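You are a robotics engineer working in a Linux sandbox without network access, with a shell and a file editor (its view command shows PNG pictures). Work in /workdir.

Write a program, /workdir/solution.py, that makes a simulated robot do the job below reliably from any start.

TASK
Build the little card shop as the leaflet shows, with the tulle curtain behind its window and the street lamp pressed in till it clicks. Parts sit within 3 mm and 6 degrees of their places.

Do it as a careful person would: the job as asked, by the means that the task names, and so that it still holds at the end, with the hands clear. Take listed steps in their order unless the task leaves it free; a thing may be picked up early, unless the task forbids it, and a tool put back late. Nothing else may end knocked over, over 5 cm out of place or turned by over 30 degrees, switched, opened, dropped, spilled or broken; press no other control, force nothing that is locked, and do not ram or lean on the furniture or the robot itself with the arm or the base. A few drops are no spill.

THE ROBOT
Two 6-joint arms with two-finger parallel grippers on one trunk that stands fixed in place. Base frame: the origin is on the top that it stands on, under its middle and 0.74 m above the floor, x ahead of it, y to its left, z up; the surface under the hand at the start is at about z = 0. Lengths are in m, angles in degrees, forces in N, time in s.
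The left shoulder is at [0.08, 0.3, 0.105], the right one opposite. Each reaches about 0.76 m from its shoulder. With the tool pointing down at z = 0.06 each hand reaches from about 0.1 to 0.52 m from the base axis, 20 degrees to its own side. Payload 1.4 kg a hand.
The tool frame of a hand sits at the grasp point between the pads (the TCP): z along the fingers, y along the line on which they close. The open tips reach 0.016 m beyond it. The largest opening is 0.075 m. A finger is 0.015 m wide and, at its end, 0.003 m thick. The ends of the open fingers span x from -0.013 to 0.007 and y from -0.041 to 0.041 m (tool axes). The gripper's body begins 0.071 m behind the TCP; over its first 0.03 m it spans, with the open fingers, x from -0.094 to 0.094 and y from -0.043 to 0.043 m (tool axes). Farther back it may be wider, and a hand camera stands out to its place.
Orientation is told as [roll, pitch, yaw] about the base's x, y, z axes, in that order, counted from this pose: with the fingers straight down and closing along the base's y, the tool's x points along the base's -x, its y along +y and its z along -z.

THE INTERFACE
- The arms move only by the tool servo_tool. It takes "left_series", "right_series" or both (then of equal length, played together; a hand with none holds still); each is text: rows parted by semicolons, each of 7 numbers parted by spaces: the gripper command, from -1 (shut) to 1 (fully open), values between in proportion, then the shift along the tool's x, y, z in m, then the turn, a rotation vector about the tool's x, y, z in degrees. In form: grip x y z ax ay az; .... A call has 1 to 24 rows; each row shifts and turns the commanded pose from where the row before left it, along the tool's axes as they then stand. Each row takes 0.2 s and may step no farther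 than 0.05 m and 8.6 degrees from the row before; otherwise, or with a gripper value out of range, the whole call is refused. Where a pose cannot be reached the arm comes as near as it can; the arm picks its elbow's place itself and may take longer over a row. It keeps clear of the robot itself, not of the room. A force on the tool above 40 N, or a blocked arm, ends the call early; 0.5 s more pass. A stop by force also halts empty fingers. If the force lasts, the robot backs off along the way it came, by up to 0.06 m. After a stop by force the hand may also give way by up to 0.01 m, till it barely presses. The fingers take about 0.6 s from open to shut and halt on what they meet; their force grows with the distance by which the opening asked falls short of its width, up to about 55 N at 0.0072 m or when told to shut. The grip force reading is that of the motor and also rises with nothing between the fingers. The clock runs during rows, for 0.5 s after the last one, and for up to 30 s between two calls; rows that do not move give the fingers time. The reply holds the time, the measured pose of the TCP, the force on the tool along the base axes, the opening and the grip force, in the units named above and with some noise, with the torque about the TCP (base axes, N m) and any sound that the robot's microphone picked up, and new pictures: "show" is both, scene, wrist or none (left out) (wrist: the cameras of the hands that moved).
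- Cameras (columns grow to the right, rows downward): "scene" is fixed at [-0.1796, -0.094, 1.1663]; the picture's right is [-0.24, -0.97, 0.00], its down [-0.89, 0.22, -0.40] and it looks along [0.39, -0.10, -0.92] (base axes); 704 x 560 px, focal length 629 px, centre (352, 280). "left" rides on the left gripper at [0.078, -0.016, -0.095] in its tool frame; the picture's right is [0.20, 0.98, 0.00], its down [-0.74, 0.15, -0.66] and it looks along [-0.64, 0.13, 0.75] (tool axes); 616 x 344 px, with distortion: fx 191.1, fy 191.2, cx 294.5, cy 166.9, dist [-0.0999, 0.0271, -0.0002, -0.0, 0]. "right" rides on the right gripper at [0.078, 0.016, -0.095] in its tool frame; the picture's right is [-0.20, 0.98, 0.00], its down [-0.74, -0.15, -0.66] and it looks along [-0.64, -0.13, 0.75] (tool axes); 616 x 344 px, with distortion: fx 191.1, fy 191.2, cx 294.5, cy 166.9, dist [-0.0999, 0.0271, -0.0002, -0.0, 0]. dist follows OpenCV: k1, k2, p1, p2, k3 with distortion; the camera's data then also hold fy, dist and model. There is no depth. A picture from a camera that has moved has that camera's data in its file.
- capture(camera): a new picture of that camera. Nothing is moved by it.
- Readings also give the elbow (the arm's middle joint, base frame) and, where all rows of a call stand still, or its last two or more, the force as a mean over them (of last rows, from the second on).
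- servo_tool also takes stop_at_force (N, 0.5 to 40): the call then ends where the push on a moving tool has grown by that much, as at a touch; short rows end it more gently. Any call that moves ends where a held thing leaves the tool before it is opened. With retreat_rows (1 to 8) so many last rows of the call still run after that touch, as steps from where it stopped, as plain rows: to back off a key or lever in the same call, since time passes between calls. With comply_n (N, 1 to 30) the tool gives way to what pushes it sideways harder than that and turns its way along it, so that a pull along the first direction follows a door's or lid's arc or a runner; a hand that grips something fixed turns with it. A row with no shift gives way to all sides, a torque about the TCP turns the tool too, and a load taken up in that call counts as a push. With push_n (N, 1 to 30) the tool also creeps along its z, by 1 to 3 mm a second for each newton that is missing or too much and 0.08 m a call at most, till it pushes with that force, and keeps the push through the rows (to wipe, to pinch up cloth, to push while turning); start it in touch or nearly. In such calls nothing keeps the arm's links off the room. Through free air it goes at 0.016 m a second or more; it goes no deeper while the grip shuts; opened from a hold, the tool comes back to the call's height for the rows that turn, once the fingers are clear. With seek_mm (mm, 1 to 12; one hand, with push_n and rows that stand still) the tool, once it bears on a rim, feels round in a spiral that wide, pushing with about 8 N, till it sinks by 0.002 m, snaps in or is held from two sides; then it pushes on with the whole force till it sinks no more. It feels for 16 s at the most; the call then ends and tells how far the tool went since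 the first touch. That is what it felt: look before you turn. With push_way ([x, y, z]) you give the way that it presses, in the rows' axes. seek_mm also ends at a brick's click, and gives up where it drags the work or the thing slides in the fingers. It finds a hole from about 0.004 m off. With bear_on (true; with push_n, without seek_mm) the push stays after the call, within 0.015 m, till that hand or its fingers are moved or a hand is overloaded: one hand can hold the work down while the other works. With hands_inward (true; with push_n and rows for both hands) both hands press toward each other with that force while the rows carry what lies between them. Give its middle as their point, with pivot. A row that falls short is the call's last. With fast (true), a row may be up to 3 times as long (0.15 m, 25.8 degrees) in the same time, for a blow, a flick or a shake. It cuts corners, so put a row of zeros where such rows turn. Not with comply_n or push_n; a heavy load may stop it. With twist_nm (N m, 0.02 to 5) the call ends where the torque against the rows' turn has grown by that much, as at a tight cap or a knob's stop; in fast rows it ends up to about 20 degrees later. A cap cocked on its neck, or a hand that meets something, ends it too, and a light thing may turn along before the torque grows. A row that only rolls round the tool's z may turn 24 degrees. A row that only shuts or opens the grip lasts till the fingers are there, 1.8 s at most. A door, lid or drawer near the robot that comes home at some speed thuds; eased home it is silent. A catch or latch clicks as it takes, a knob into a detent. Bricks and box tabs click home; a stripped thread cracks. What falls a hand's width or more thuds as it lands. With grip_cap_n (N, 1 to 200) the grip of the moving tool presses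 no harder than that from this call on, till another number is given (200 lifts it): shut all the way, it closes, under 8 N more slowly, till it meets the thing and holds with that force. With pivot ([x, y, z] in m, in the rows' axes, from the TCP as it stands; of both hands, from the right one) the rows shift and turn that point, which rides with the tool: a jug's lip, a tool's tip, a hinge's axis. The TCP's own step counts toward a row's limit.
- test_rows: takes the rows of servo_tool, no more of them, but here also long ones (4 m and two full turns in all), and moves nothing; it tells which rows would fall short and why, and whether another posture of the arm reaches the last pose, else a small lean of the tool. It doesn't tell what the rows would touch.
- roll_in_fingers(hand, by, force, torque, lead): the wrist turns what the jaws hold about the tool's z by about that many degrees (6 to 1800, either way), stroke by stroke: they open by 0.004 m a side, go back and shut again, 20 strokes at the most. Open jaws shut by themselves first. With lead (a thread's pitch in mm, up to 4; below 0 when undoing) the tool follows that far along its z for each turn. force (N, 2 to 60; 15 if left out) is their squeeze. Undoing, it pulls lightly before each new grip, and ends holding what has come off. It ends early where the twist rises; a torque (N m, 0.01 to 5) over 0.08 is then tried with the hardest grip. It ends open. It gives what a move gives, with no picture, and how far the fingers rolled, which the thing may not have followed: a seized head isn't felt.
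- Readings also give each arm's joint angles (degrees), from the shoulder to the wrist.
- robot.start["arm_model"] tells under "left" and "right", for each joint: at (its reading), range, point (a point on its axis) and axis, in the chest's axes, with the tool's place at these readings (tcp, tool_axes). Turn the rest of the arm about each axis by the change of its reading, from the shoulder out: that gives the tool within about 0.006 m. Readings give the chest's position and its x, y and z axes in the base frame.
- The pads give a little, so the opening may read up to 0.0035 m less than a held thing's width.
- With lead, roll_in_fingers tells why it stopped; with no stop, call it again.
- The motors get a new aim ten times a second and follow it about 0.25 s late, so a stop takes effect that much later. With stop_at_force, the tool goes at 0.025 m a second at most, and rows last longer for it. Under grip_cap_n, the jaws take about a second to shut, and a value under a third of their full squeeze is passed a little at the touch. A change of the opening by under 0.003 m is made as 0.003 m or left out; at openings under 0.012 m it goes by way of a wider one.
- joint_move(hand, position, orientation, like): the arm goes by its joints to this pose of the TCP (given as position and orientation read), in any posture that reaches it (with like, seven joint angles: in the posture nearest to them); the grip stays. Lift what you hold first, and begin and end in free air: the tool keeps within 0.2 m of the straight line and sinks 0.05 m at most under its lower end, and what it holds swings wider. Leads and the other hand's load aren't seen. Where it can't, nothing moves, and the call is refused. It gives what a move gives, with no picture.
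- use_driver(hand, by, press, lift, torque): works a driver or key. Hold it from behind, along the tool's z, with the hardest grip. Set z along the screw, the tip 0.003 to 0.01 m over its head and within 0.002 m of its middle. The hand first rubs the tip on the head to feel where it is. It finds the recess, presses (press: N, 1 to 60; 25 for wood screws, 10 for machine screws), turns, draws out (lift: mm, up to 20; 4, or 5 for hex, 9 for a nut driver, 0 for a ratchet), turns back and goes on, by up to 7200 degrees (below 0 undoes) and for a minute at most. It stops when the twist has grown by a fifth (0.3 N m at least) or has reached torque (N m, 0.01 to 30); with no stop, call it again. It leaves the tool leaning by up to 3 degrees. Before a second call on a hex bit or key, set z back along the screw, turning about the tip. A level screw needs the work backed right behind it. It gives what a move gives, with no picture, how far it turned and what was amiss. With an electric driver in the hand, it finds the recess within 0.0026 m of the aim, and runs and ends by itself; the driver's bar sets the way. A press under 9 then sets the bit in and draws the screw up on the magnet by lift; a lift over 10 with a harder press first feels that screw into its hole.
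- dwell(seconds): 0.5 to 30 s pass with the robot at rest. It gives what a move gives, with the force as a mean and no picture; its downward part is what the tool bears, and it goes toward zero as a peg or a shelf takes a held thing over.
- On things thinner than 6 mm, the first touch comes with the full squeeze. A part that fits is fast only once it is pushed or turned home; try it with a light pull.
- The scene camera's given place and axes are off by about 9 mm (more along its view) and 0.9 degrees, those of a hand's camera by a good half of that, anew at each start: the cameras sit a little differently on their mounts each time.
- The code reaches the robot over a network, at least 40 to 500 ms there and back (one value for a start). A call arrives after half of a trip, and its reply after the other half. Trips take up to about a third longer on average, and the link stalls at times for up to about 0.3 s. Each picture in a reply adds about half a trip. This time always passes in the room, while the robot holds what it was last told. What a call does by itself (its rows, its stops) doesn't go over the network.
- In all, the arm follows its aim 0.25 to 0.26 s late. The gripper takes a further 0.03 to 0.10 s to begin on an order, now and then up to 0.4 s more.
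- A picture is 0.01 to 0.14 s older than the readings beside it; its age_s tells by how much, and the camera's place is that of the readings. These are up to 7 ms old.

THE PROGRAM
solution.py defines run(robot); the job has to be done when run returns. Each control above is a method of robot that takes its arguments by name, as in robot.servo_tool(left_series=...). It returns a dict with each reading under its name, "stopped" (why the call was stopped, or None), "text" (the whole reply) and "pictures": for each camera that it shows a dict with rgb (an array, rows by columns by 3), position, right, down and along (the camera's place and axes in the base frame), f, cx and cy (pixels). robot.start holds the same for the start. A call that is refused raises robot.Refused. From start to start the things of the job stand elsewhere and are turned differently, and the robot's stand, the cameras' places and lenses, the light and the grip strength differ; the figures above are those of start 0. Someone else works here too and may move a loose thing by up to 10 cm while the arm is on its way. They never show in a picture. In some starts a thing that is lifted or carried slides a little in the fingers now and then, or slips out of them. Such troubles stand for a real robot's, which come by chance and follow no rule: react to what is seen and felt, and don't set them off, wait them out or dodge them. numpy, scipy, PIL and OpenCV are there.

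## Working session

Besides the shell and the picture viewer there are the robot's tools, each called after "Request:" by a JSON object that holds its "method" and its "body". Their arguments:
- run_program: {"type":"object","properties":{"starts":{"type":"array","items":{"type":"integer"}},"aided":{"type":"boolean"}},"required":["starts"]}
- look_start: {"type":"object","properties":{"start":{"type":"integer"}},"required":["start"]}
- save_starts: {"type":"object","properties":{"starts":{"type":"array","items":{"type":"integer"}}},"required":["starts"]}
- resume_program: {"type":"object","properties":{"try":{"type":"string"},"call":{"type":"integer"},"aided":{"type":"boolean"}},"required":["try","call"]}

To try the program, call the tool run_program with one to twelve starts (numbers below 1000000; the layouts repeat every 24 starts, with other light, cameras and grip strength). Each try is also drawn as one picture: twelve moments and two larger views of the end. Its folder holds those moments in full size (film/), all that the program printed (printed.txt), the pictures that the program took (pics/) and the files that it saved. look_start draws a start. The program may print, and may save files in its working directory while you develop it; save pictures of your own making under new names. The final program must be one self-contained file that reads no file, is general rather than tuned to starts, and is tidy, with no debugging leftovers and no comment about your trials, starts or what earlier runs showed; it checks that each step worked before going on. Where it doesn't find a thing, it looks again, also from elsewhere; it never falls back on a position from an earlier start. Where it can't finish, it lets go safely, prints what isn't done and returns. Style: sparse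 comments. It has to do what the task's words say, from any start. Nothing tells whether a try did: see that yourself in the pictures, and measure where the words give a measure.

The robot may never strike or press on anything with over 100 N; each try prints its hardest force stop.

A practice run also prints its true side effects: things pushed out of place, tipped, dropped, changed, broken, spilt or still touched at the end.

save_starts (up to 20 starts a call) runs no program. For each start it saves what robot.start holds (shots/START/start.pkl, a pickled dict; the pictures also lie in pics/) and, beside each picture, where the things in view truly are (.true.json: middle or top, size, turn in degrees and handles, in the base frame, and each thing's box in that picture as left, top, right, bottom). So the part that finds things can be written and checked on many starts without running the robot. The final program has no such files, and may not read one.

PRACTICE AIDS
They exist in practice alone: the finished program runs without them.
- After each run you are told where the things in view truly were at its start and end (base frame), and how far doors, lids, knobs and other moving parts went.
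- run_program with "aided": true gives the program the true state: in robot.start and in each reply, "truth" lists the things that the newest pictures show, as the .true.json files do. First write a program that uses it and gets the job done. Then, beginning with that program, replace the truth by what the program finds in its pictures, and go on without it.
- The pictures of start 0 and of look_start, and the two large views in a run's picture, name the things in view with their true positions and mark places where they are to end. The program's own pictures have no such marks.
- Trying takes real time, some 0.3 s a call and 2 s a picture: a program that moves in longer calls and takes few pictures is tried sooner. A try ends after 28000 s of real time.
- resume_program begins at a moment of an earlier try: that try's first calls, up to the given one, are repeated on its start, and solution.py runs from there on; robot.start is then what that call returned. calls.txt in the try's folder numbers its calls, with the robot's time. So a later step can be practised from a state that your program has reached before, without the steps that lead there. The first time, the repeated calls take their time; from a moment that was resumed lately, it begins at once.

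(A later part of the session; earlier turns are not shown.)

Request:
{"method": "run_program", "body": {"starts": [0,1,2,3,4,5,6,7,8,9,10,11], "aided": true}}

```text
start 0: the program did not end by itself; ended at 148 s after 65 calls; force stops 0; side effects: none; picture: runs/022_start0/film.png
truly, at the start (base frame, m): shop plinth middle [0.283, -0.46, 0.051], turned 77.0 degrees; striped rear wall middle [0.426, -0.176, 0.048], turned -84.0 degrees; short side wall middle [0.263, -0.232, 0.048], turned -84.0 degrees; short side wall middle [0.31, -0.147, 0.048], turned -84.0 degrees; shop front wall middle [0.37, -0.181, 0.048], turned -84.0 degrees; tulle curtain middle [0.207, -0.238, 0.045], turned -84.0 degrees; arched gate middle [0.197, -0.149, 0.04], turned -84.0 degrees; little dress form middle [0.214, -0.752, 0.035], turned -139.0 degrees; little shop counter middle [0.105, -0.516, 0.017], turned 70.0 degrees; little rose pot middle [0.427, -0.527, 0.016], turned -77.0 degrees; little rose pot middle [0.248, -0.633, 0.016], turned -7.0 degrees; lattice roof middle [0.383, -0.73, 0.023], turned 74.0 degrees; roof sign middle [0.253, -0.148, 0.024], turned -84.0 degrees; brick chimney middle [0.087, -0.613, 0.017], turned 20.0 degrees; little street lamp middle [0.149, -0.628, 0.038], turned 76.0 degrees; blue house page middle [0.37, 0.245, 0.005], turned -92.0 degrees
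truly, at the end (base frame, m): shop plinth middle [0.283, -0.46, 0.051], turned 77.0 degrees; striped rear wall middle [0.426, -0.176, 0.048], turned -84.0 degrees; short side wall middle [0.263, -0.232, 0.048], turned -84.0 degrees; short side wall middle [0.31, -0.147, 0.048], turned -84.0 degrees; shop front wall middle [0.37, -0.181, 0.048], turned -84.0 degrees; tulle curtain middle [0.207, -0.238, 0.045], turned -84.0 degrees; arched gate middle [0.197, -0.149, 0.04], turned -84.0 degrees; little dress form middle [0.214, -0.752, 0.035], turned -139.0 degrees; little shop counter middle [0.105, -0.516, 0.017], turned 70.0 degrees; little rose pot middle [0.427, -0.527, 0.016], turned -77.0 degrees; little rose pot middle [0.248, -0.633, 0.016], turned -7.0 degrees; lattice roof middle [0.383, -0.73, 0.023], turned 74.0 degrees; roof sign middle [0.253, -0.148, 0.024], turned -84.0 degrees; brick chimney middle [0.087, -0.613, 0.017], turned 20.0 degrees; little street lamp middle [0.149, -0.628, 0.038], turned 76.0 degrees; blue house page middle [0.37, 0.245, 0.005], turned -92.0 degrees

start 1: the program ran to its end; ended at 1301 s after 780 calls; force stops 0; side effects: none; picture: runs/022_start1/film.png
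truly, at the start (base frame, m): shop plinth middle [0.328, -0.378, 0.051], turned -7.0 degrees; striped rear wall middle [0.435, -0.175, 0.048], turned -90.0 degrees; short side wall middle [0.267, -0.215, 0.048], turned -90.0 degrees; short side wall middle [0.323, -0.135, 0.048], turned -90.0 degrees; shop front wall middle [0.379, -0.175, 0.048], turned -90.0 degrees; tulle curtain middle [0.211, -0.215, 0.045], turned -90.0 degrees; arched gate middle [0.21, -0.125, 0.04], turned -90.0 degrees; little dress form middle [0.085, -0.629, 0.035], turned -158.0 degrees; little shop counter middle [0.104, -0.511, 0.017], turned 31.0 degrees; little rose pot middle [0.164, -0.466, 0.016], turned -161.0 degrees; little rose pot middle [0.152, -0.688, 0.016], turned 151.0 degrees; lattice roof middle [0.307, -0.584, 0.023], turned -94.0 degrees; roof sign middle [0.266, -0.13, 0.024], turned -90.0 degrees; brick chimney middle [0.372, -0.759, 0.017], turned -132.0 degrees; little street lamp middle [0.235, -0.758, 0.038], turned 58.0 degrees; blue house page middle [0.37, 0.245, 0.005], turned -92.0 degrees
truly, at the end (base frame, m): shop plinth middle [0.328, -0.378, 0.051], turned -7.0 degrees; short side wall middle [0.259, -0.349, 0.058], turned 83.0 degrees; arched gate middle [0.285, -0.412, 0.042], turned 173.0 degrees; little rose pot middle [0.367, -0.441, 0.024], turned 148.0 degrees; little rose pot middle [0.327, -0.436, 0.024], turned 71.0 degrees; lattice roof middle [0.332, -0.357, 0.118], turned -7.0 degrees; roof sign middle [0.316, -0.355, 0.149], turned 173.0 degrees; brick chimney middle [0.366, -0.361, 0.148], turned -97.0 degrees; little street lamp middle [0.242, -0.428, 0.046], turned -114.0 degrees; blue house page middle [0.37, 0.245, 0.005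], turned -92.0 degrees; scrapbook leaflet middle [0.579, 0.38, 0.133], turned -90.0 degrees; back cover middle [0.23, 0.38, 0.035], turned -90.0 degrees; shop-front cover middle [0.218, 0.2, 0.006], turned -88.0 degrees; slotted panel stand middle [0.321, -0.175, 0.009], turned -90.0 degrees; pink house page middle [0.37, 0.515, 0.005], turned -88.0 degrees; brass thumb nut middle [0.27, 0.08, 0.006], turned 90.0 degrees

start 2: the program ran to its end; ended at 284 s after 124 calls; force stops 0; side effects: none; picture: runs/022_start2/film.png
truly, at the start (base frame, m): shop plinth middle [0.256, -0.348, 0.051], turned -97.0 degrees; striped rear wall middle [0.438, -0.128, 0.048], turned -90.0 degrees; short side wall middle [0.27, -0.168, 0.048], turned -90.0 degrees; short side wall middle [0.326, -0.088, 0.048], turned -90.0 degrees; shop front wall middle [0.382, -0.128, 0.048], turned -90.0 degrees; tulle curtain middle [0.214, -0.168, 0.045], turned -90.0 degrees; arched gate middle [0.212, -0.078, 0.04], turned -90.0 degrees; little shop counter middle [0.402, -0.458, 0.017], turned 118.0 degrees; little rose pot middle [0.44, -0.37, 0.016], turned 174.0 degrees; little rose pot middle [0.073, -0.577, 0.016], turned 152.0 degrees; lattice roof middle [0.381, -0.652, 0.023], turned -106.0 degrees; roof sign middle [0.268, -0.083, 0.024], turned -90.0 degrees; brick chimney middle [0.233, -0.552, 0.017], turned 106.0 degrees; little street lamp middle [0.277, -0.646, 0.038], turned 87.0 degrees; blue house page middle [0.37, 0.295, 0.005], turned -92.0 degrees; card shop leaflet middle [0.581, -0.356, 0.133], turned -87.0 degrees
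truly, at the end (base frame, m): shop plinth middle [0.256, -0.348, 0.051], turned -97.0 degrees; striped rear wall middle [0.438, -0.128, 0.048], turned -90.0 degrees; short side wall middle [0.27, -0.168, 0.048], turned -90.0 degrees; short side wall middle [0.326, -0.088, 0.048], turned -90.0 degrees; shop front wall middle [0.382, -0.128, 0.048], turned -90.0 degrees; tulle curtain middle [0.214, -0.168, 0.045], turned -90.0 degrees; arched gate middle [0.212, -0.078, 0.04], turned -90.0 degrees; little dress form middle [0.13, -0.27, 0.035], turned 1.0 degrees; little shop counter middle [0.294, -0.318, 0.025], turned 83.0 degrees; little rose pot middle [0.44, -0.37, 0.016], turned 174.0 degrees; little rose pot middle [0.073, -0.577, 0.016], turned 152.0 degrees; lattice roof middle [0.381, -0.652, 0.023], turned -106.0 degrees; roof sign middle [0.268, -0.083, 0.024], turned -90.0 degrees; brick chimney middle [0.233, -0.552, 0.017], turned 106.0 degrees; little street lamp middle [0.277, -0.646, 0.038], turned 87.0 degrees; blue house page middle [0.37, 0.295, 0.005], turned -92.0 degrees

start 3: the program ran to its end; ended at 1011 s after 709 calls; force stops 0; side effects: none; picture: runs/022_start3/film.png
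truly, at the start (base frame, m): shop plinth middle [0.2, -0.493, 0.051], turned 176.0 degrees; striped rear wall middle [0.435, -0.275, 0.048], turned -90.0 degrees; short side wall middle [0.323, -0.235, 0.048], turned -90.0 degrees; shop front wall middle [0.379, -0.275, 0.048], turned -90.0 degrees; tulle curtain middle [0.211, -0.315, 0.045], turned -90.0 degrees; arched gate middle [0.21, -0.225, 0.04], turned -90.0 degrees; little dress form middle [0.224, -0.716, 0.035], turned 14.0 degrees; little shop counter middle [0.321, -0.671, 0.017], turned -24.0 degrees; little rose pot middle [0.424, -0.438, 0.016], turned -68.0 degrees; little rose pot middle [0.432, -0.492, 0.016], turned -14.0 degrees; lattice roof middle [0.401, -0.835, 0.023], turned 90.0 degrees; roof sign middle [0.266, -0.23, 0.024], turned -90.0 degrees; brick chimney middle [0.096, -0.761, 0.017], turned 21.0 degrees; little street lamp middle [0.302, -0.727, 0.038], turned 119.0 degrees; slotted panel stand middle [0.322, -0.275, 0.009], turned -90.0 degrees; pink house page middle [0.37, 0.415, 0.005], turned -88.0 degrees
truly, at the end (base frame, m): shop plinth middle [0.2, -0.493, 0.051], turned 176.0 degrees; short side wall middle [0.126, -0.507, 0.058], turned -94.0 degrees; arched gate middle [0.24, -0.463, 0.042], turned 176.0 degrees; little rose pot middle [0.198, -0.435, 0.024], turned -18.0 degrees; lattice roof middle [0.2, -0.513, 0.118], turned 176.0 degrees; roof sign middle [0.216, -0.515, 0.149], turned -4.0 degrees; brick chimney middle [0.165, -0.51, 0.148], turned -4.0 degrees; little street lamp middle [0.272, -0.408, 0.018], turned -29.0 degrees; pink house page middle [0.37, 0.415, 0.005], turned -88.0 degrees; scrapbook leaflet middle [0.579, 0.28, 0.133],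 turned -90.0 degrees; blue house page middle [0.37, 0.145, 0.005], turned -92.0 degrees; back cover middle [0.23, 0.28, 0.035], turned -90.0 degrees; tulle curtain leaf middle [0.218, 0.46, 0.007], turned -92.0 degrees; shop-front cover middle [0.218, 0.1, 0.006], turned -88.0 degrees; red house page middle [0.37, 0.585, 0.005], turned -87.0 degrees; brass thumb nut middle [0.27, -0.02, 0.006], turned 90.0 degrees

start 4: the program ran to its end; ended at 261 s after 142 calls; force stops 0; side effects: none; picture: runs/022_start4/film.png
truly, at the start (base frame, m): shop plinth middle [0.337, -0.335, 0.051], turned 175.0 degrees; striped rear wall middle [0.41, -0.138, 0.048], turned -95.0 degrees; short side wall middle [0.239, -0.164, 0.048], turned -95.0 degrees; short side wall middle [0.301, -0.089, 0.048], turned -95.0 degrees; shop front wall middle [0.354, -0.133, 0.048], turned -95.0 degrees; tulle curtain middle [0.183, -0.159, 0.045], turned -95.0 degrees; arched gate middle [0.189, -0.069, 0.04], turned -95.0 degrees; little dress form middle [0.095, -0.414, 0.035], turned 62.0 degrees; little shop counter middle [0.26, -0.564, 0.017], turned -137.0 degrees; little rose pot middle [0.145, -0.435, 0.016], turned -12.0 degrees; little rose pot middle [0.057, -0.574, 0.016], turned -46.0 degrees; lattice roof middle [0.374, -0.565, 0.023], turned 82.0 degrees; roof sign middle [0.245, -0.079, 0.024], turned -95.0 degrees; brick chimney middle [0.195, -0.534, 0.017], turned 122.0 degrees; little street lamp middle [0.194, -0.576, 0.038], turned 107.0 degrees; blue house page middle [0.37, 0.295, 0.005], turned -92.0 degrees
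truly, at the end (base frame, m): shop plinth middle [0.337, -0.335, 0.051], turned 175.0 degrees; striped rear wall middle [0.41, -0.138, 0.048], turned -95.0 degrees; short side wall middle [0.239, -0.164, 0.048], turned -95.0 degrees; short side wall middle [0.301, -0.089, 0.048], turned -95.0 degrees; shop front wall middle [0.354, -0.133, 0.048], turned -95.0 degrees; tulle curtain middle [0.183, -0.159, 0.045], turned -95.0 degrees; arched gate middle [0.189, -0.069, 0.04], turned -95.0 degrees; little dress form middle [0.095, -0.414, 0.035], turned 62.0 degrees; little shop counter middle [0.368, -0.373, 0.025], turned -5.0 degrees; little rose pot middle [0.145, -0.435, 0.016], turned -12.0 degrees; lattice roof middle [0.374, -0.565, 0.023], turned 82.0 degrees; roof sign middle [0.245, -0.079, 0.024], turned -95.0 degrees; brick chimney middle [0.195, -0.534, 0.017], turned 122.0 degrees; little street lamp middle [0.194, -0.576, 0.038], turned 107.0 degrees; blue house page middle [0.37, 0.295, 0.005], turned -92.0 degrees; shop-front cover middle [0.218, 0.25, 0.006], turned -88.0 degrees

start 5: the program ran to its end; ended at 991 s after 682 calls; force stops 0; side effects: none; picture: runs/022_start5/film.png
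truly, at the start (base frame, m): shop plinth middle [0.273, -0.293, 0.051], turned -85.0 degrees; striped rear wall middle [0.441, -0.077, 0.048], turned -92.0 degrees; short side wall middle [0.272, -0.111, 0.048], turned -92.0 degrees; short side wall middle [0.331, -0.033, 0.048], turned -92.0 degrees; shop front wall middle [0.385, -0.075, 0.048], turned -92.0 degrees; tulle curtain middle [0.216, -0.11, 0.045], turned -92.0 degrees; arched gate middle [0.218, -0.02, 0.04], turned -92.0 degrees; little dress form middle [0.436, -0.237, 0.035], turned 81.0 degrees; little shop counter middle [0.036, -0.523, 0.017], turned 68.0 degrees; little rose pot middle [0.155, -0.595, 0.016], turned 168.0 degrees; little rose pot middle [0.155, -0.358, 0.016], turned -4.0 degrees; lattice roof middle [0.374, -0.571, 0.023], turned -94.0 degrees; roof sign middle [0.273, -0.026, 0.024], turned -92.0 degrees; brick chimney middle [0.444, -0.319, 0.017], turned -46.0 degrees; little street lamp middle [0.271, -0.547, 0.038], turned 110.0 degrees; blue house page middle [0.37, 0.345, 0.005], turned -92.0 degrees
truly, at the end (base frame, m): shop plinth middle [0.274, -0.292, 0.051], turned -85.0 degrees; striped rear wall middle [0.335, -0.287, 0.058], turned 95.0 degrees; short side wall middle [0.3, -0.362, 0.058], turned -175.0 degrees; short side wall middle [0.288, -0.219, 0.058], turned -175.0 degrees; shop front wall middle [0.252, -0.294, 0.058], turned -86.0 degrees; tulle curtain middle [0.274, -0.318, 0.046], turned 95.0 degrees; arched gate middle [0.226, -0.258, 0.042], turned 95.0 degrees; little dress form middle [0.29, -0.317, 0.043], turned -125.0 degrees; little shop counter middle [0.305, -0.255, 0.025], turned 94.0 degrees; little rose pot middle [0.22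, -0.343, 0.024], turned -173.0 degrees; little rose pot middle [0.216, -0.302, 0.024], turned -60.0 degrees; lattice roof middle [0.294, -0.292, 0.118], turned -85.0 degrees; roof sign middle [0.292, -0.276, 0.149], turned -85.0 degrees; brick chimney middle [0.297, -0.327, 0.148], turned 5.0 degrees; little street lamp middle [0.217, -0.226, 0.032], turned 51.0 degrees; blue house page middle [0.37, 0.345, 0.005], turned -92.0 degrees

start 6: the program ran to its end; ended at 244 s after 112 calls; force stops 0; side effects: none; picture: runs/022_start6/film.png
truly, at the start (base frame, m): shop plinth middle [0.285, -0.32, 0.051], turned -90.0 degrees; striped rear wall middle [0.414, -0.07, 0.048], turned -86.0 degrees; short side wall middle [0.249, -0.122, 0.048], turned -86.0 degrees; short side wall middle [0.299, -0.038, 0.048], turned -86.0 degrees; shop front wall middle [0.358, -0.074, 0.048], turned -86.0 degrees; tulle curtain middle [0.193, -0.125, 0.045], turned -86.0 degrees; arched gate middle [0.185, -0.036, 0.04], turned -86.0 degrees; little dress form middle [0.417, -0.288, 0.035], turned 30.0 degrees; little shop counter middle [0.154, -0.274, 0.017], turned 148.0 degrees; little rose pot middle [0.344, -0.517, 0.016], turned 39.0 degrees; little rose pot middle [0.286, -0.51, 0.016], turned -66.0 degrees; lattice roof middle [0.382, -0.674, 0.023], turned 83.0 degrees; roof sign middle [0.242, -0.037, 0.024], turned -86.0 degrees; brick chimney middle [0.136, -0.518, 0.017], turned 112.0 degrees; little street lamp middle [0.246, -0.641, 0.038], turned 111.0 degrees; blue house page middle [0.37, 0.345, 0.005], turned -92.0 degrees
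truly, at the end (base frame, m): shop plinth middle [0.285, -0.32, 0.051], turned -90.0 degrees; striped rear wall middle [0.414, -0.07, 0.048], turned -86.0 degrees; short side wall middle [0.249, -0.122, 0.048], turned -86.0 degrees; short side wall middle [0.299, -0.038, 0.048], turned -86.0 degrees; shop front wall middle [0.358, -0.074, 0.048], turned -86.0 degrees; tulle curtain middle [0.193, -0.125, 0.045], turned -86.0 degrees; arched gate middle [0.185, -0.036, 0.04], turned -86.0 degrees; little dress form middle [0.417, -0.288, 0.035], turned 30.0 degrees; little shop counter middle [0.154, -0.274, 0.017], turned 148.0 degrees; little rose pot middle [0.344, -0.517, 0.016], turned 39.0 degrees; little rose pot middle [0.286, -0.51, 0.016], turned -66.0 degrees; lattice roof middle [0.382, -0.674, 0.023], turned 83.0 degrees; roof sign middle [0.242, -0.037, 0.024], turned -86.0 degrees; brick chimney middle [0.136, -0.518, 0.017], turned 112.0 degrees; little street lamp middle [0.246, -0.641, 0.038], turned 111.0 degrees; blue house page middle [0.37, 0.345, 0.005], turned -92.0 degrees

start 7: the program ran to its end; ended at 1110 s after 744 calls; force stops 0; side effects: none; picture: runs/022_start7/film.png
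truly, at the start (base frame, m): shop plinth middle [0.277, -0.409, 0.051], turned -91.0 degrees; striped rear wall middle [0.441, -0.2, 0.048], turned -90.0 degrees; short side wall middle [0.273, -0.24, 0.048], turned -90.0 degrees; short side wall middle [0.329, -0.16, 0.048], turned -90.0 degrees; shop front wall middle [0.385, -0.2, 0.048], turned -90.0 degrees; tulle curtain middle [0.217, -0.24, 0.045], turned -90.0 degrees; arched gate middle [0.215, -0.15, 0.04], turned -90.0 degrees; little dress form middle [0.254, -0.595, 0.035], turned 125.0 degrees; little shop counter middle [0.142, -0.502, 0.017], turned -58.0 degrees; little rose pot middle [0.352, -0.561, 0.016], turned -112.0 degrees; little rose pot middle [0.399, -0.486, 0.016], turned -54.0 degrees; lattice roof middle [0.365, -0.708, 0.023], turned -90.0 degrees; roof sign middle [0.271, -0.155, 0.024], turned -90.0 degrees; brick chimney middle [0.058, -0.53, 0.017], turned 61.0 degrees; little street lamp middle [0.219, -0.68, 0.038], turned 113.0 degrees; blue house page middle [0.37, 0.245, 0.005], turned -92.0 degrees
truly, at the end (base frame, m): shop plinth middle [0.277, -0.409, 0.051], turned -91.0 degrees; shop front wall middle [0.255, -0.409, 0.058], turned -91.0 degrees; arched gate middle [0.234, -0.37, 0.042], turned 89.0 degrees; little rose pot middle [0.219, -0.414, 0.024], turned -129.0 degrees; little rose pot middle [0.218, -0.453, 0.024], turned 94.0 degrees; lattice roof middle [0.297, -0.411, 0.118], turned -91.0 degrees; roof sign middle [0.284, -0.14, 0.016], turned -90.0 degrees; brick chimney middle [0.296, -0.447, 0.148], turned 178.0 degrees; little street lamp middle [0.219, -0.328, 0.046], turned -174.0 degrees; blue house page middle [0.37, 0.245, 0.005], turned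 -92.0 degrees; scrapbook leaflet middle [0.579, 0.38, 0.133], turned -90.0 degrees; back cover middle [0.23, 0.38, 0.035], turned -90.0 degrees; slotted panel stand middle [0.326, -0.2, 0.009], turned -90.0 degrees; shop-front cover middle [0.218, 0.2, 0.006], turned -88.0 degrees; pink house page middle [0.37, 0.515, 0.005], turned -88.0 degrees; brass thumb nut middle [0.27, 0.08, 0.006], turned 90.0 degrees
solution.py:783: RuntimeWarning: invalid value encountered in divide
  best, peaks = np.exp(scores.max(0) / len(paint)) * allowed, []

start 8: the program ran to its end; ended at 1164 s after 824 calls; force stops 0; side effects: none; picture: runs/022_start8/film.png
truly, at the start (base frame, m): shop plinth middle [0.331, -0.431, 0.051], turned -6.0 degrees; striped rear wall middle [0.435, -0.175, 0.048], turned -90.0 degrees; short side wall middle [0.267, -0.215, 0.048], turned -90.0 degrees; short side wall middle [0.323, -0.135, 0.048], turned -90.0 degrees; shop front wall middle [0.379, -0.175, 0.048], turned -90.0 degrees; tulle curtain middle [0.211, -0.215, 0.045], turned -90.0 degrees; little dress form middle [0.099, -0.497, 0.035], turned -52.0 degrees; little shop counter middle [0.056, -0.584, 0.017], turned 4.0 degrees; little rose pot middle [0.355, -0.295, 0.016], turned -101.0 degrees; little rose pot middle [0.188, -0.522, 0.016], turned 76.0 degrees; lattice roof middle [0.381, -0.678, 0.023], turned -81.0 degrees; roof sign middle [0.266, -0.13, 0.024], turned -90.0 degrees; brick chimney middle [0.242, -0.647, 0.017], turned 78.0 degrees; little street lamp middle [0.158, -0.689, 0.038], turned 80.0 degrees; blue house page middle [0.37, 0.245, 0.005], turned -92.0 degrees; slotted panel stand middle [0.322, -0.175, 0.009], turned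 -90.0 degrees
truly, at the end (base frame, m): shop plinth middle [0.332, -0.431, 0.051], turned -6.0 degrees; short side wall middle [0.405, -0.418, 0.058], turned 84.0 degrees; short side wall middle [0.262, -0.403, 0.058], turned 84.0 degrees; shop front wall middle [0.33, -0.453, 0.058], turned -5.0 degrees; tulle curtain middle [0.358, -0.435, 0.046], turned 174.0 degrees; arched gate middle [0.289, -0.471, 0.042], turned 174.0 degrees; little dress form middle [0.358, -0.419, 0.043], turned -87.0 degrees; little rose pot middle [0.371, -0.493, 0.024], turned 74.0 degrees; little rose pot middle [0.332, -0.489, 0.024], turned 161.0 degrees; lattice roof middle [0.335, -0.411, 0.118], turned -6.0 degrees; roof sign middle [0.32, -0.409, 0.149], turned 174.0 degrees; brick chimney middle [0.37, -0.414, 0.148], turned 175.0 degrees; little street lamp middle [0.169, -0.464, 0.009], turned -14.0 degrees; blue house page middle [0.37, 0.245, 0.005], turned -92.0 degrees; scrapbook leaflet middle [0.579, 0.38, 0.133], turned -90.0 degrees; back cover middle [0.23, 0.38, 0.035], turned -90.0 degrees

start 9: the program ran to its end; ended at 598 s after 303 calls; force stops 0; side effects: none; picture: runs/022_start9/film.png
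truly, at the start (base frame, m): shop plinth middle [0.214, -0.43, 0.051], turned 85.0 degrees; striped rear wall middle [0.422, -0.192, 0.048], turned -83.0 degrees; short side wall middle [0.26, -0.251, 0.048], turned -83.0 degrees; short side wall middle [0.306, -0.165, 0.048], turned -83.0 degrees; shop front wall middle [0.367, -0.199, 0.048], turned -83.0 degrees; tulle curtain middle [0.204, -0.258, 0.045], turned -83.0 degrees; arched gate middle [0.193, -0.168, 0.04], turned -83.0 degrees; little dress form middle [0.432, -0.353, 0.035], turned 96.0 degrees; little shop counter middle [0.253, -0.611, 0.017], turned 20.0 degrees; little rose pot middle [0.388, -0.504, 0.016], turned 126.0 degrees; little rose pot middle [0.193, -0.672, 0.016], turned -58.0 degrees; lattice roof middle [0.377, -0.656, 0.023], turned 96.0 degrees; roof sign middle [0.249, -0.167, 0.024], turned -83.0 degrees; brick chimney middle [0.106, -0.619, 0.017], turned 105.0 degrees; little street lamp middle [0.237, -0.72, 0.038], turned 117.0 degrees; blue house page middle [0.37, 0.245, 0.005], turned -92.0 degrees
truly, at the end (base frame, m): shop plinth middle [0.214, -0.43, 0.051], turned 85.0 degrees; striped rear wall middle [0.422, -0.192, 0.048], turned -83.0 degrees; short side wall middle [0.26, -0.251, 0.048], turned -83.0 degrees; short side wall middle [0.306, -0.165, 0.048], turned -83.0 degrees; shop front wall middle [0.367, -0.199, 0.048], turned -83.0 degrees; tulle curtain middle [0.204, -0.258, 0.045], turned -83.0 degrees; arched gate middle [0.193, -0.168, 0.04], turned -83.0 degrees; little dress form middle [0.432, -0.353, 0.035], turned 96.0 degrees; little shop counter middle [0.219, -0.477, 0.026], turned 107.0 degrees; little rose pot middle [0.388, -0.504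, 0.016], turned 126.0 degrees; little rose pot middle [0.193, -0.672, 0.016], turned -58.0 degrees; lattice roof middle [0.377, -0.656, 0.023], turned 96.0 degrees; roof sign middle [0.249, -0.167, 0.024], turned -83.0 degrees; brick chimney middle [0.106, -0.619, 0.017], turned 105.0 degrees; little street lamp middle [0.237, -0.72, 0.038], turned 117.0 degrees; blue house page middle [0.37, 0.245, 0.005], turned -92.0 degrees

start 10: the program ran to its end; ended at 1068 s after 736 calls; force stops 0; side effects: none; picture: runs/022_start10/film.png
truly, at the start (base frame, m): shop plinth middle [0.335, -0.303, 0.051], turned -83.0 degrees; striped rear wall middle [0.404, -0.082, 0.048], turned -90.0 degrees; short side wall middle [0.236, -0.123, 0.048], turned -90.0 degrees; short side wall middle [0.292, -0.043, 0.048], turned -90.0 degrees; shop front wall middle [0.348, -0.083, 0.048], turned -90.0 degrees; tulle curtain middle [0.18, -0.123, 0.045], turned -90.0 degrees; arched gate middle [0.178, -0.033, 0.04], turned -90.0 degrees; little dress form middle [0.134, -0.412, 0.035], turned -51.0 degrees; little shop counter middle [0.229, -0.509, 0.017], turned 165.0 degrees; little rose pot middle [0.108, -0.644, 0.016], turned 75.0 degrees; little rose pot middle [0.172, -0.462, 0.016], turned -80.0 degrees; lattice roof middle [0.384, -0.57, 0.023], turned -81.0 degrees; roof sign middle [0.234, -0.038, 0.024], turned -90.0 degrees; brick chimney middle [0.205, -0.397, 0.017], turned -136.0 degrees; little street lamp middle [0.277, -0.634, 0.038], turned 67.0 degrees; blue house page middle [0.37, 0.345, 0.005], turned -92.0 degrees
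truly, at the end (base frame, m): shop plinth middle [0.335, -0.303, 0.051], turned -83.0 degrees; striped rear wall middle [0.396, -0.295, 0.058], turned -84.0 degrees; shop front wall middle [0.313, -0.306, 0.058], turned -84.0 degrees; tulle curtain middle [0.337, -0.329, 0.046], turned 97.0 degrees; arched gate middle [0.286, -0.27, 0.042], turned 97.0 degrees; little rose pot middle [0.278, -0.315, 0.024], turned 128.0 degrees; little rose pot middle [0.283, -0.355, 0.024], turned 107.0 degrees; lattice roof middle [0.355, -0.302, 0.118], turned -84.0 degrees; roof sign middle [0.353, -0.285, 0.149], turned -84.0 degrees; brick chimney middle [0.359, -0.336, 0.148], turned -175.0 degrees; little street lamp middle [0.234, -0.23, 0.018], turned 48.0 degrees; blue house page middle [0.37, 0.345, 0.005], turned -92.0 degrees; brass thumb nut middle [0.27, 0.18, 0.006], turned 90.0 degrees; shop-front cover middle [0.218, 0.3, 0.006], turned -88.0 degrees; wooden spacer bead middle [0.218, 0.19, 0.005], turned 90.0 degrees; brass thumb nut middle [0.27, 0.124, 0.006], turned 90.0 degrees

start 11: the program ran to its end; ended at 1997 s after 1190 calls; force stops 0; side effects: cs roof is still touched; picture: runs/022_start11/film.png
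truly, at the start (base frame, m): shop plinth middle [0.132, -0.477, 0.051], turned -176.0 degrees; striped rear wall middle [0.425, -0.223, 0.048], turned -100.0 degrees; short side wall middle [0.253, -0.233, 0.048], turned -100.0 degrees; short side wall middle [0.322, -0.164, 0.048], turned -100.0 degrees; shop front wall middle [0.37, -0.213, 0.048], turned -100.0 degrees; tulle curtain middle [0.198, -0.223, 0.045], turned -100.0 degrees; arched gate middle [0.212, -0.134, 0.04], turned -100.0 degrees; little dress form middle [0.324, -0.545, 0.035], turned 112.0 degrees; little shop counter middle [0.377, -0.6, 0.017], turned 103.0 degrees; little rose pot middle [0.399, -0.4, 0.016], turned -37.0 degrees; little rose pot middle [0.069, -0.646, 0.016], turned 105.0 degrees; lattice roof middle [0.388, -0.728, 0.023], turned -176.0 degrees; roof sign middle [0.267, -0.149, 0.024], turned -100.0 degrees; brick chimney middle [0.313, -0.429, 0.017], turned -14.0 degrees; little street lamp middle [0.206, -0.692, 0.038], turned 98.0 degrees; blue house page middle [0.37, 0.245, 0.005], turned -92.0 degrees
truly, at the end (base frame, m): shop plinth middle [0.138, -0.486, 0.051], turned -180.0 degrees; striped rear wall middle [0.138, -0.548, 0.058], turned -180.0 degrees; short side wall middle [0.066, -0.506, 0.058], turned 90.0 degrees; short side wall middle [0.209, -0.506, 0.058], turned 90.0 degrees; shop front wall middle [0.161, -0.501, 0.062], turned -90.0 degrees; tulle curtain middle [0.111, -0.503, 0.043], turned 0.0 degrees; arched gate middle [0.176, -0.441, 0.042], turned 0.0 degrees; little dress form middle [0.115, -0.52, 0.039], turned 55.0 degrees; little shop counter middle [0.171, -0.52, 0.025], turned 0.0 degrees; little rose pot middle [0.092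, -0.429, 0.024], turned -83.0 degrees; little rose pot middle [0.132, -0.428, 0.024], turned 146.0 degrees; lattice roof middle [0.304, -0.506, 0.165], turned 78.0 degrees; roof sign middle [0.267, -0.149, 0.024], turned -100.0 degrees; brick chimney middle [0.313, -0.429, 0.017], turned -14.0 degrees; little street lamp middle [0.209, -0.418, 0.021], turned -179.0 degrees; blue house page middle [0.37, 0.245, 0.005], turned -92.0 degrees
```

```bash
cd /workdir && cat src/i_bench.py src/h_plan.py src/g_arm.py
```

```text
# ---------------------------------------------------------------- the work place

EYE = np.eye(4)


def spread_out(q, count):
    """Of many joint angles, a few that differ as much as can be."""
    chosen = [0]
    for _ in range(count - 1):
        apart = np.linalg.norm((q[:, None] - q[chosen]) * [1.5, 1, 1, 1, 1, .5], axis=2)
        chosen.append(apart.min(1).argmax())
    return list(q[chosen])


class Bench:
    """Keeps track of where things are, and moves the hand about between them."""

    def __init__(self, robot):
        self.arm, self.random = Arm(robot), np.random.default_rng(1)
        self.plinth, self.rack = Thing('plinth', PLINTH), Thing('rack', RACK)
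        self.parts, self.load, self.margin = kit(self.plinth, self.rack), None, 45
        for part in self.parts:
            if part.slot:
                part.base, part.local = self.rack, part.slot.local

    def family(self, thing):
        """A thing and all that it carries, each with its pose in the thing's frame."""
        members = {thing: EYE}
        for part in self.parts:
            if part.base is thing:
                members.update({member: part.local @ T for member, T in self.family(part).items()})
        return members

    def obstacles(self, *others):
        roots = [t for t in [self.plinth, self.rack] + self.parts if t.base is None and t.local is not None]
        return [(thing.shape, root.pose @ T) for root in roots for thing, T in self.family(root).items()
                if thing not in others]

    def space(self):
        load = self.load and (self.load.shape, self.load.local)
        return Space(self.arm.model, self.obstacles(), max(self.arm.gap, self.arm.opening), load)

    def ceiling(self):
        tops = [apply(T, shape.corners)[:, 2].max() for shape, T in self.obstacles()]
        return max([POST_TOP] + tops) + self.margin

    def rise(self):
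        path = self.space().column(self.arm.q, self.ceiling())
        if len(path) > 1:
            self.arm.go(path[1:])
        if not self.arm.in_step:
            self.arm.set_aim()

    def travel(self, q):
        self.rise()
        self.arm.go(self.space().route(self.arm.q, q, self.ceiling()))

    def joints(self, hand, pivot):
        q, _ = within_reach(self.arm.model, hand, pivot, 6)
        if np.isnan(q).any():
            raise Trouble('out of reach')
        return q

    def way_down(self, hand, pivot):
        """Joint angles from over the ceiling down to a pose of the hand."""
        return self.space().column(self.joints(hand, pivot), self.ceiling())[::-1]

    def viewpoints(self, target, near, far, count=20000):
        """Joint angles, over the ceiling, from which the camera has a point well in view."""
        model, space, draw = self.arm.model, self.space(), lambda a, b: self.random.uniform(a, b, count)
        lean, wide = (20, 1.2) if self.load else (40, .7)
        cameras = turn('z', draw(-180, 180)) @ turn('x', draw(-lean, lean)) @ turn('y', draw(-lean, lean)) @ DOWN @ MOUNT
        sight = unit(np.c_[draw(-wide, wide), draw(-.5, -.2), np.ones(count)])
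        sight *= draw(near, far)[:, None]
        rays = (cameras[:, :3, :3] @ sight[..., None])[..., 0]
        cameras[:, :3, 3] = target - rays
        hands = cameras @ inv(model.mount)
        k = (unit(rays)[:, 2] < -.6) & (np.linalg.norm(hands[:, :2, 3] - BASE[:2], axis=1) > 150)
        if self.load:
            mount = inv(self.load.local) @ model.mount
            k &= ~self.load.shape.hides(mount[:3, 3], apply(mount, sight), 25)
        q = model.joints(hands[k])
        q = q[(model.room(q) > 3) & (q[:, 0] < 50) & (q[:, 2] > 30)][:2000]
        q = q[space.height(model.pose(q)) > self.ceiling() + 8][:400]
        return q[space.clearance(q) > 25] if len(q) else q

    def tour(self, stops):
        """Takes a picture at each of the joint angles, the nearest first."""
        views = []
        while stops:
            self.travel(stops.pop(np.abs(stops - self.arm.q).max(1).argmin()))
            views.append(self.arm.look())
        return views

    def watch(self, targets, near, far):
        """Takes a picture of each of the points, from a place that is not far to go to."""
        views = []
        for target in targets:
            q = self.viewpoints(target, near, far)
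            if len(q):
                views += self.tour([q[np.abs(q - self.arm.q).max(1).argsort()[len(q) // 20]]])
        return views

    def circle_round(self, target, count, near=170, far=300):
        """Takes pictures of a point from different sides."""
        for extra in (0, 100, 200):
            q = self.viewpoints(target, near, far + extra)
            if len(q) > 20:
                return self.tour(spread_out(q[np.abs(q - self.arm.q).max(1).argsort()], count))
        raise Trouble('no place to look from')

    def sweep(self):
        """Pictures of the whole work place."""
        rounds = [(r, a) for r, way in ((440, 1), (190, -1)) for a in [25, -8, -40, -72, -105][::way]]
        return self.watch([apply(shift(*BASE) @ turn('z', a), [(r, 0, 0)])[0] for r, a in rounds], 280, 340)

    def screens(self, view, *others):
        held = [(self.load.shape, view.hand @ self.load.local)] if self.load and self.load not in others else []
        return [view.fingers, (ARM_FOOT, EYE)] + held + self.obstacles(*others)

    def sights(self, views, *others):
        return [(view, EYE, self.screens(view, *others)) for view in views]

    def floors(self, views):
        """Those of the pictures in which the plinth's floor can be read."""
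        for view in views:
            view.board = read_floor(view, [view.fingers])
        return [view for view in views if view.board]

    def calibrate(self, floors):
        """Looks at the plinth from all round and fits the arm to that; gives the pictures."""
        for _ in range(4):
            self.plinth.put(level(floors[-1].camera @ floors[-1].board[0], 0))
            views = self.circle_round(apply(self.plinth.pose, [(0, 25, FLOOR)])[0], 9)
            fresh = self.floors(views)
            for used in (floors + fresh, fresh) if len(fresh) > 5 else ():
                model, errors = calibrate(self.arm.model, used)
                if errors.max() < 4:
                    self.arm.model, self.margin = model, 14
                    used[-1].place(model)
                    self.plinth.put(level(used[-1].camera @ used[-1].board[0], 0))
                    return views
            floors = fresh or floors
        raise Trouble('the arm could not be calibrated')

    def survey(self):
        self.arm.opening, views, floors = 10, [], []
        for _ in range(3):
            if not floors:
                views = self.sweep()
                floors = self.floors(views)
        if not floors:
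            raise Trouble('the plinth is nowhere to be seen')
        views += self.calibrate(floors)
        for view in views:
            view.place(self.arm.model)
        loose = [self.rack] + [part for part in self.parts if not part.slot]
        for thing in sorted(loose, key=lambda thing: -thing.shape.high[0]):
            self.search(thing, views)
        for thing in loose:
            if thing.local is None or not self.confirm(thing):
                self.find(thing)

    def assembly(self, thing):
        """The shape and the coloured points of a thing with all that it carries."""
        family = self.family(thing)
        return (joined([(member.shape, T) for member, T in family.items()]),
                [(apply(T, [point])[0], colour) for member, T in family.items()
                 for point, colour in PAINT.get(member.shape, [])])

    def match(self, thing, T, views, reach, swing):
        """Fits a thing's outline near T; gives the pose and the support."""
        shape, sights = self.assembly(thing)[0], self.sights(views, *self.family(thing))
        sights.sort(key=lambda s: -len(s[0].outline(shape, T, s[2])[0]) / np.sum((s[0].camera - T)[:3, 3] ** 2))
        swing, play = 0 if thing.round else swing, 1 if thing.base is None else 4
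        ranges = span(reach, 1.5), span(reach, 1.5), 0, 0, 0, span(swing, min(100 / shape.high[0], 7.5))
        return fit(shape, level(T, T[2, 3]), sights[:6], ranges, (9, 9, .3 * play, .1 * play, .1 * play, swing + .1), 1.)

    def search(self, thing, views, near=None):
        """Looks for a thing on the table by its colours and outline; tells whether it seems to be there."""
        shape, paint = self.assembly(thing)
        taken = self.obstacles(*self.family(thing)) + [(ROOM, EYE), (ARM_FOOT, EYE)]
        allowed = np.min([other.distance(apply(inv(T), TABLE + [0, 0, 4])) for other, T in taken], 0) > 5
        if near is not None:
            allowed &= np.linalg.norm(TABLE[..., :2] - near[:2], axis=2) < 200
        small = shape.high[0] < 25
        yaws = np.arange(0, 1 if thing.round else 360 / thing.turns, 15 if small else 4)
        found = [(colour, *self.match(thing, T, views, 7.5, 45 if small else 6))
                 for colour, T in colour_peaks(paint, views, yaws, allowed, 3)]
        colour, T, support = max(found, key=lambda f: f[0] * f[2])
        self.found = colour, support
        if colour * support > .15:
            thing.put(T)
        return colour * support > .15

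    def locate(self, thing, views, reach, swing):
        """Renews a thing's pose from pictures; tells whether it is there."""
        T, support = self.match(thing, thing.pose, views, reach, swing)
        self.support = support
        if support > .33:
            thing.put(T, thing.base)
        return support > .33

    def confirm(self, thing):
        """Looks closely at where a thing seems to be; tells whether it is there."""
        views = self.circle_round(thing.pose[:3, 3] + [0, 0, 30], 4 if thing is self.rack else 2, 150, 260)
        if thing.shape is ROOF:
            thing.put(max((self.match(thing, thing.pose @ turn('z', a), views, 3, 2) for a in (0, 180)),
                          key=lambda f: f[1])[0])
        return self.locate(thing, views, 6, 4) and (thing is not self.plinth or self.track_plinth(views[-1]))

    def find(self, thing):
        """Looks for a thing round where it last was, and then everywhere."""
        for near in [thing.local[:3, 3]] * 2 * (thing.local is not None) + [None] * 2:
            views = self.sweep() if near is None else self.circle_round(near, 4, 260, 360)
            if thing is self.plinth and any(self.read_plinth(view) for view in views[::-1]):
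                return
            if self.search(thing, views, near) and self.confirm(thing):
                return
        raise Trouble(f'the {thing.name} is nowhere to be seen')

    def read_plinth(self, view):
        """Renews the plinth's pose from its floor, where that shows."""
        view.board = read_floor(view, self.screens(view, self.plinth), self.plinth.pose)
        if view.board:
            T, cov = view.camera @ view.board[0], view.board[1]
            off = vector(inv(T) @ level(T, 0))[2:5]
            self.plinth.put(T @ frame(cov[:, 2:5] @ np.linalg.solve(cov[2:5, 2:5] + np.diag([.5, .15, .15]) ** 2, off)))
        return bool(view.board)

    def track_plinth(self, view):
        """Renews the plinth's pose from a picture; tells whether it was seen."""
        if self.read_plinth(view):
            return True
        T, support = align(PLINTH, self.plinth.pose, self.sights([view], self.plinth),
                           level(self.plinth.pose, 0), (1, 1, .2, .05, .05, .4))
        view.dbg = support
        if support > .4:
            self.plinth.put(T)
        return support > .4


# ---------------------------------------------------------------- choosing a grasp

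def grasps(part):
    """Poses of the TCP in a part's frame, with the side, tilt and hold of each."""
    step = 15 if part.round else 90 if part.shape in (COUNTER, CHIMNEY) else 180
    ways = grid(range(0, 360, step), span(55, 5), range(len(part.holds)))
    x, z = part.holds[ways[:, 2].astype(int)].T
    return shift(x, 0, z) @ turn('z', ways[:, 0]) @ turn('y', ways[:, 1]) @ DOWN, ways


def width(part, grasp):
    """The part's breadth between the fingers."""
    corners = part.shape.corners
    return 2 * apply(inv(grasp), corners[corners[:, 2] > grasp[2, 3] - 14])[:, 1].max()


def site_cost(model, obstacles, part, site, poses, rise, play):
    """How awkward each grasp is for a part at a site, with the fingers open by play."""
    sites = shift(z=[0, rise]) @ site
    q, lean = within_reach(model, sites[:, None] @ poses, sites[:, None, :3, 3], 4)
    cost = 2 * np.exp(-model.room(q).min(0).clip(0) / 3) + 2 * lean[0] + lean[1]
    cost[np.isnan(q).any((0, 2))] = np.inf
    gaps = np.round([width(part, G) + play for G in poses])
    for gap in np.unique(gaps):
        k, space = (gaps == gap) & np.isfinite(cost), Space(model, obstacles, gap)
        if k.any():
            clear = np.minimum(space.clearance(q[0, k]), space.height(site @ poses[k]))
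            cost[k] += np.where(clear > 1, 6 * np.exp(-clear.clip(0) / 2.5), np.inf)
    return cost


def rank_grasps(model, obstacles, part, start, site):
    """(cost, grasp, site) for the ways to carry a part from start to a site, best first."""
    poses, ways = grasps(part)
    take = site_cost(model, obstacles, part, start, poses, 20, 20)
    take += (ways[:, 1] / 25) ** 2 + np.linalg.norm(poses[:, :3, 3] - poses[0, :3, 3], axis=1) / 25
    leave = site_cost(model, obstacles, part, site.pose, poses, site.depth + 4, 9)
    spin = ways[None, :, 0] - ways[:, None, 0]
    turned = (turn('z', spin)[..., :2, :2] @ poses[:, None, :2, 3:])[..., 0]
    same = ((spin * part.turns % 360 == 0) & (ways[None, :, 1] == ways[:, None, 1])
            & (poses[None, :, 2, 3] == poses[:, None, 2, 3]) & (np.abs(turned - poses[:, :2, 3]).max(-1) < .1))
    cost = np.where(same, take[:, None] + leave, np.inf)
    best = zip(*np.unravel_index(np.argsort(cost, None)[:30], cost.shape))
    return [(cost[i, j], poses[i], site.turned(spin[i, j])) for i, j in best if np.isfinite(cost[i, j])]


# ---------------------------------------------------------------- motion

LAG = np.array([.2, .45, .42, .27, .4, .33])
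STIFFNESS = np.array([80, 80, 80, 40, 10, 10.])


class Trouble(Exception):
    """A step did not go as it should."""


class Arm:
    """The right arm; q is what its motors read and aim what they were last told."""

    def __init__(self, robot):
        self.robot, self.model = robot, Kinematics(USUAL)
        self.note(robot.start)
        self.aim, self.opening = self.q, self.gap
        self.sag, self.in_step = np.array([0, .45, -.5, .2, 0, 0]), False

    def note(self, reply):
        roll, pitch, yaw = reply['right_orientation']
        self.q = MOTORS.joints(shift(*np.asarray(reply['right_position']) * 1000) @ turn('z', yaw)
                               @ turn('y', pitch) @ turn('x', roll) @ DOWN)
        self.gap, self.reply = max(reply['right_finger_gap'] * 1000, 0), reply

    @property
    def pose(self):
        return self.model.pose(self.q)

    def send(self, path, **options):
        """Plays joint angles as rows, with more rows between those that lie far apart."""
        aims = [self.aim]
        for q in np.reshape(path, (-1, 6)):
            step = vector(inv(MOTORS.pose(aims[-1])) @ MOTORS.pose(q))
            size = max(np.linalg.norm(step[:3]) / 32, np.linalg.norm(step[3:]) / 7,
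                       np.abs(q - aims[-1]).max() / 8)
            aims.extend(np.linspace(aims[-1], q, int(size) + 2)[1:])
        poses = MOTORS.pose(aims)
        rows = ['%.4f %.6f %.6f %.6f %.4f %.4f %.4f' % (min(self.opening / 37.5 - 1, 1), *v[:3] / 1000, *v[3:])
                for v in vector(inv(poses[:-1]) @ poses[1:])]
        for i in range(0, len(rows), 24):
            self.note(self.robot.servo_tool(right_series=';'.join(rows[i:i + 24]), **options))
            if self.reply['stopped']:
                self.aim, self.in_step = self.q, False
                raise Trouble(self.reply['stopped'])
        self.aim = aims[-1]

    def go(self, path, free=True, **options):
        """Follows a path, allowing for each joint's sag and friction; in free air it learns the sag."""
        path = np.reshape(path, (-1, 6))
        steps = np.diff(np.vstack([self.q, path]), axis=0)
        self.send(path - self.sag + LAG * np.clip(steps / .12, -1, 1), **options)
        if free:
            if np.linalg.norm(self.pose[:3, 3] - self.model.pose(path[-1])[:3, 3]) > 15:
                raise Trouble('the hand did not get where it was sent')
            self.learn(self.q - path[-1], .6 * (np.abs(steps[-1]) > .4))

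    def learn(self, error, gain):
        """Adds to the sag, but not what a nearly straight elbow makes of a tiny error in reach."""
        straight = np.clip((60 - self.q[2]) / 20, 0, 1)
        self.sag = self.sag + gain * (error - straight * error[2] * np.array([0, -.5, 1, -.5, 0, 0]))

    def nudge(self, step):
        """Moves some joints by a little, each with a run-up, while friction holds the others."""
        q, moved = self.q + step, step != 0
        rest = np.where(moved, q - self.sag, self.aim)
        self.send(rest + moved * (LAG * np.c_[[-1, -1, 1, 1, 0]] - np.c_[[.5, .5, 0, 0, 0]]))
        self.learn(self.q - q, .4 * moved)

    def ease(self):
        """Takes the strain off the joints."""
        self.send(self.q - self.sag)

    def dip(self, angle):
        """Turns the shoulder alone, which lowers or raises the hand along a known arc."""
        aim = np.tile(self.aim, (3, 1))
        aim[:, 1] = self.q[1] - self.sag[1] + np.sign(angle) * LAG[1] + angle * np.array([.4, .8, 1])
        self.send(aim)

    def press(self, point, force):
        """Bears straight down with a force at a frame fixed to the tool."""
        down = -(self.pose @ point)[2, :3]
        turns = np.degrees(np.degrees(force * down @ self.model.jacobian(self.q, point)[:3] / 1000) / STIFFNESS)
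        self.send(np.linspace(self.aim, self.q - self.sag + turns + LAG * np.clip(turns, -1, 1), 4)[1:])

    def set_aim(self):
        """Ties the servo's aim to a known pose; for free air only."""
        self.aim, T = self.q, MOTORS.pose(self.q)
        angles = Rotation.from_matrix((T @ DOWN)[:3, :3]).as_euler('xyz', degrees=True)
        self.note(self.robot.joint_move(hand='right', position=(T[:3, 3] / 1000).tolist(),
                                        orientation=angles.tolist(),
                                        like=self.reply['right_joint angles']))
        self.in_step = True

    def fingers(self, opening):
        self.opening = opening
        self.send(self.aim)

    def look(self):
        return View(self.robot.capture(camera='right')['pictures']['right'], self.gap, self.model)


def within_reach(model, hands, pivots, most):
    """Leans poses outward about the pivots by as little as the joints allow.

    Gives the joint angles (NaN where no lean will do) and the lean.
    """
    angles = np.linspace(0, most, 17)
    wrist = (hands @ inv(WRIST_TO_TCP))[..., :3, 3] - BASE
    hinge = shift(*np.moveaxis(pivots, -1, 0)) @ turn('z', np.degrees(np.arctan2(wrist[..., 1], wrist[..., 0])))
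    q = model.joints(hinge[..., None, :, :] @ turn('y', -angles) @ (inv(hinge) @ hands)[..., None, :, :])
    ok = model.room(q) > 1
    first = ok.argmax(-1)
    q = np.take_along_axis(q, first[..., None, None], -2)[..., 0, :]
    return np.where(ok.any(-1)[..., None], q, np.nan), angles[first]


def straight(a, b, step=8.):
    """Poses from a (left out) to b."""
    v = vector(inv(a) @ b)
    n = int(max(np.linalg.norm(v[:3]) / step, np.linalg.norm(v[3:]) / step * 2)) + 1
    return a @ frame(np.linspace(0, 1, n + 1)[1:, None] * v)


class Space:
    """Knows what stands in the way of the hand and its load."""

    def __init__(self, model, obstacles, gap, load=None):
        self.model, self.obstacles = model, obstacles + [(ROOM, np.eye(4))]
        self.bodies = [(hand_shape(round(gap)), np.eye(4)), (CAMERA, np.eye(4))] + ([load] if load else [])
        self.corners = np.vstack([apply(T, shape.corners) for shape, T in self.bodies])

    def height(self, hands):
        return apply(hands, self.corners)[..., 2].min(-1)

    def clearance(self, q):
        shoulder, elbow, forearm, hands = self.model.links(np.reshape(q, (-1, 6)))
        out = [separation(shape, hands @ T, self.obstacles + [(ARM_FOOT, np.eye(4))])
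               for shape, T in self.bodies]
        bones = np.concatenate([apply(shoulder, grid([0], [0], range(100, 265, 40))),
                                apply(elbow, grid(range(0, 245, 40), [0], [50])),
                                forearm[:, None, :3, 3]], 1)
        out += [shape.distance(apply(inv(T), bones), 65).min(1) - 35 for shape, T in self.obstacles]
        return np.min(out, 0)

    def column(self, q, ceiling):
        """Joint angles that lift the hand from q till all of it is over the ceiling."""
        path, T = [q], self.model.pose(q)
        foot = self.corners[apply(T, self.corners)[:, 2].argmin()]
        while self.height(T) < ceiling:
            T = shift(z=min(15, ceiling + 1 - self.height(T))) @ T
            q, _ = within_reach(self.model, T, apply(T, [foot])[0], 10)
            if np.isnan(q).any() or len(path) > 20:
                raise Trouble('no way up for the hand')
            T = self.model.pose(q)
            path.append(q)

    def route(self, a, b, ceiling):
        """Joint angles from a to b, with the forearm raised so as to pass over everything."""
        path = np.linspace(a, b, int(np.abs(b - a).max() / 6) + 2)
        need = min(self.clearance([a, b]).min(), 25) - 1
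        floor = min(self.height(self.model.pose([a, b])).min(), ceiling) - 1
        bow = np.sin(np.linspace(0, np.pi, len(path)))[:, None] ** .6
        for elbow, shoulder in sorted(grid(range(0, 41, 4), range(0, 31, 10)).tolist(), key=sum):
            q = path - bow.round(6) * [0, shoulder, elbow - shoulder * .7, 0, 0, 0]
            if (self.model.room(q[1:]).min() > min(self.model.room(a), 0) and self.height(self.model.pose(q)).min() > floor
                    and self.clearance(q).min() > need):
                return q[1:]
        raise Trouble('no free way for the arm')
```

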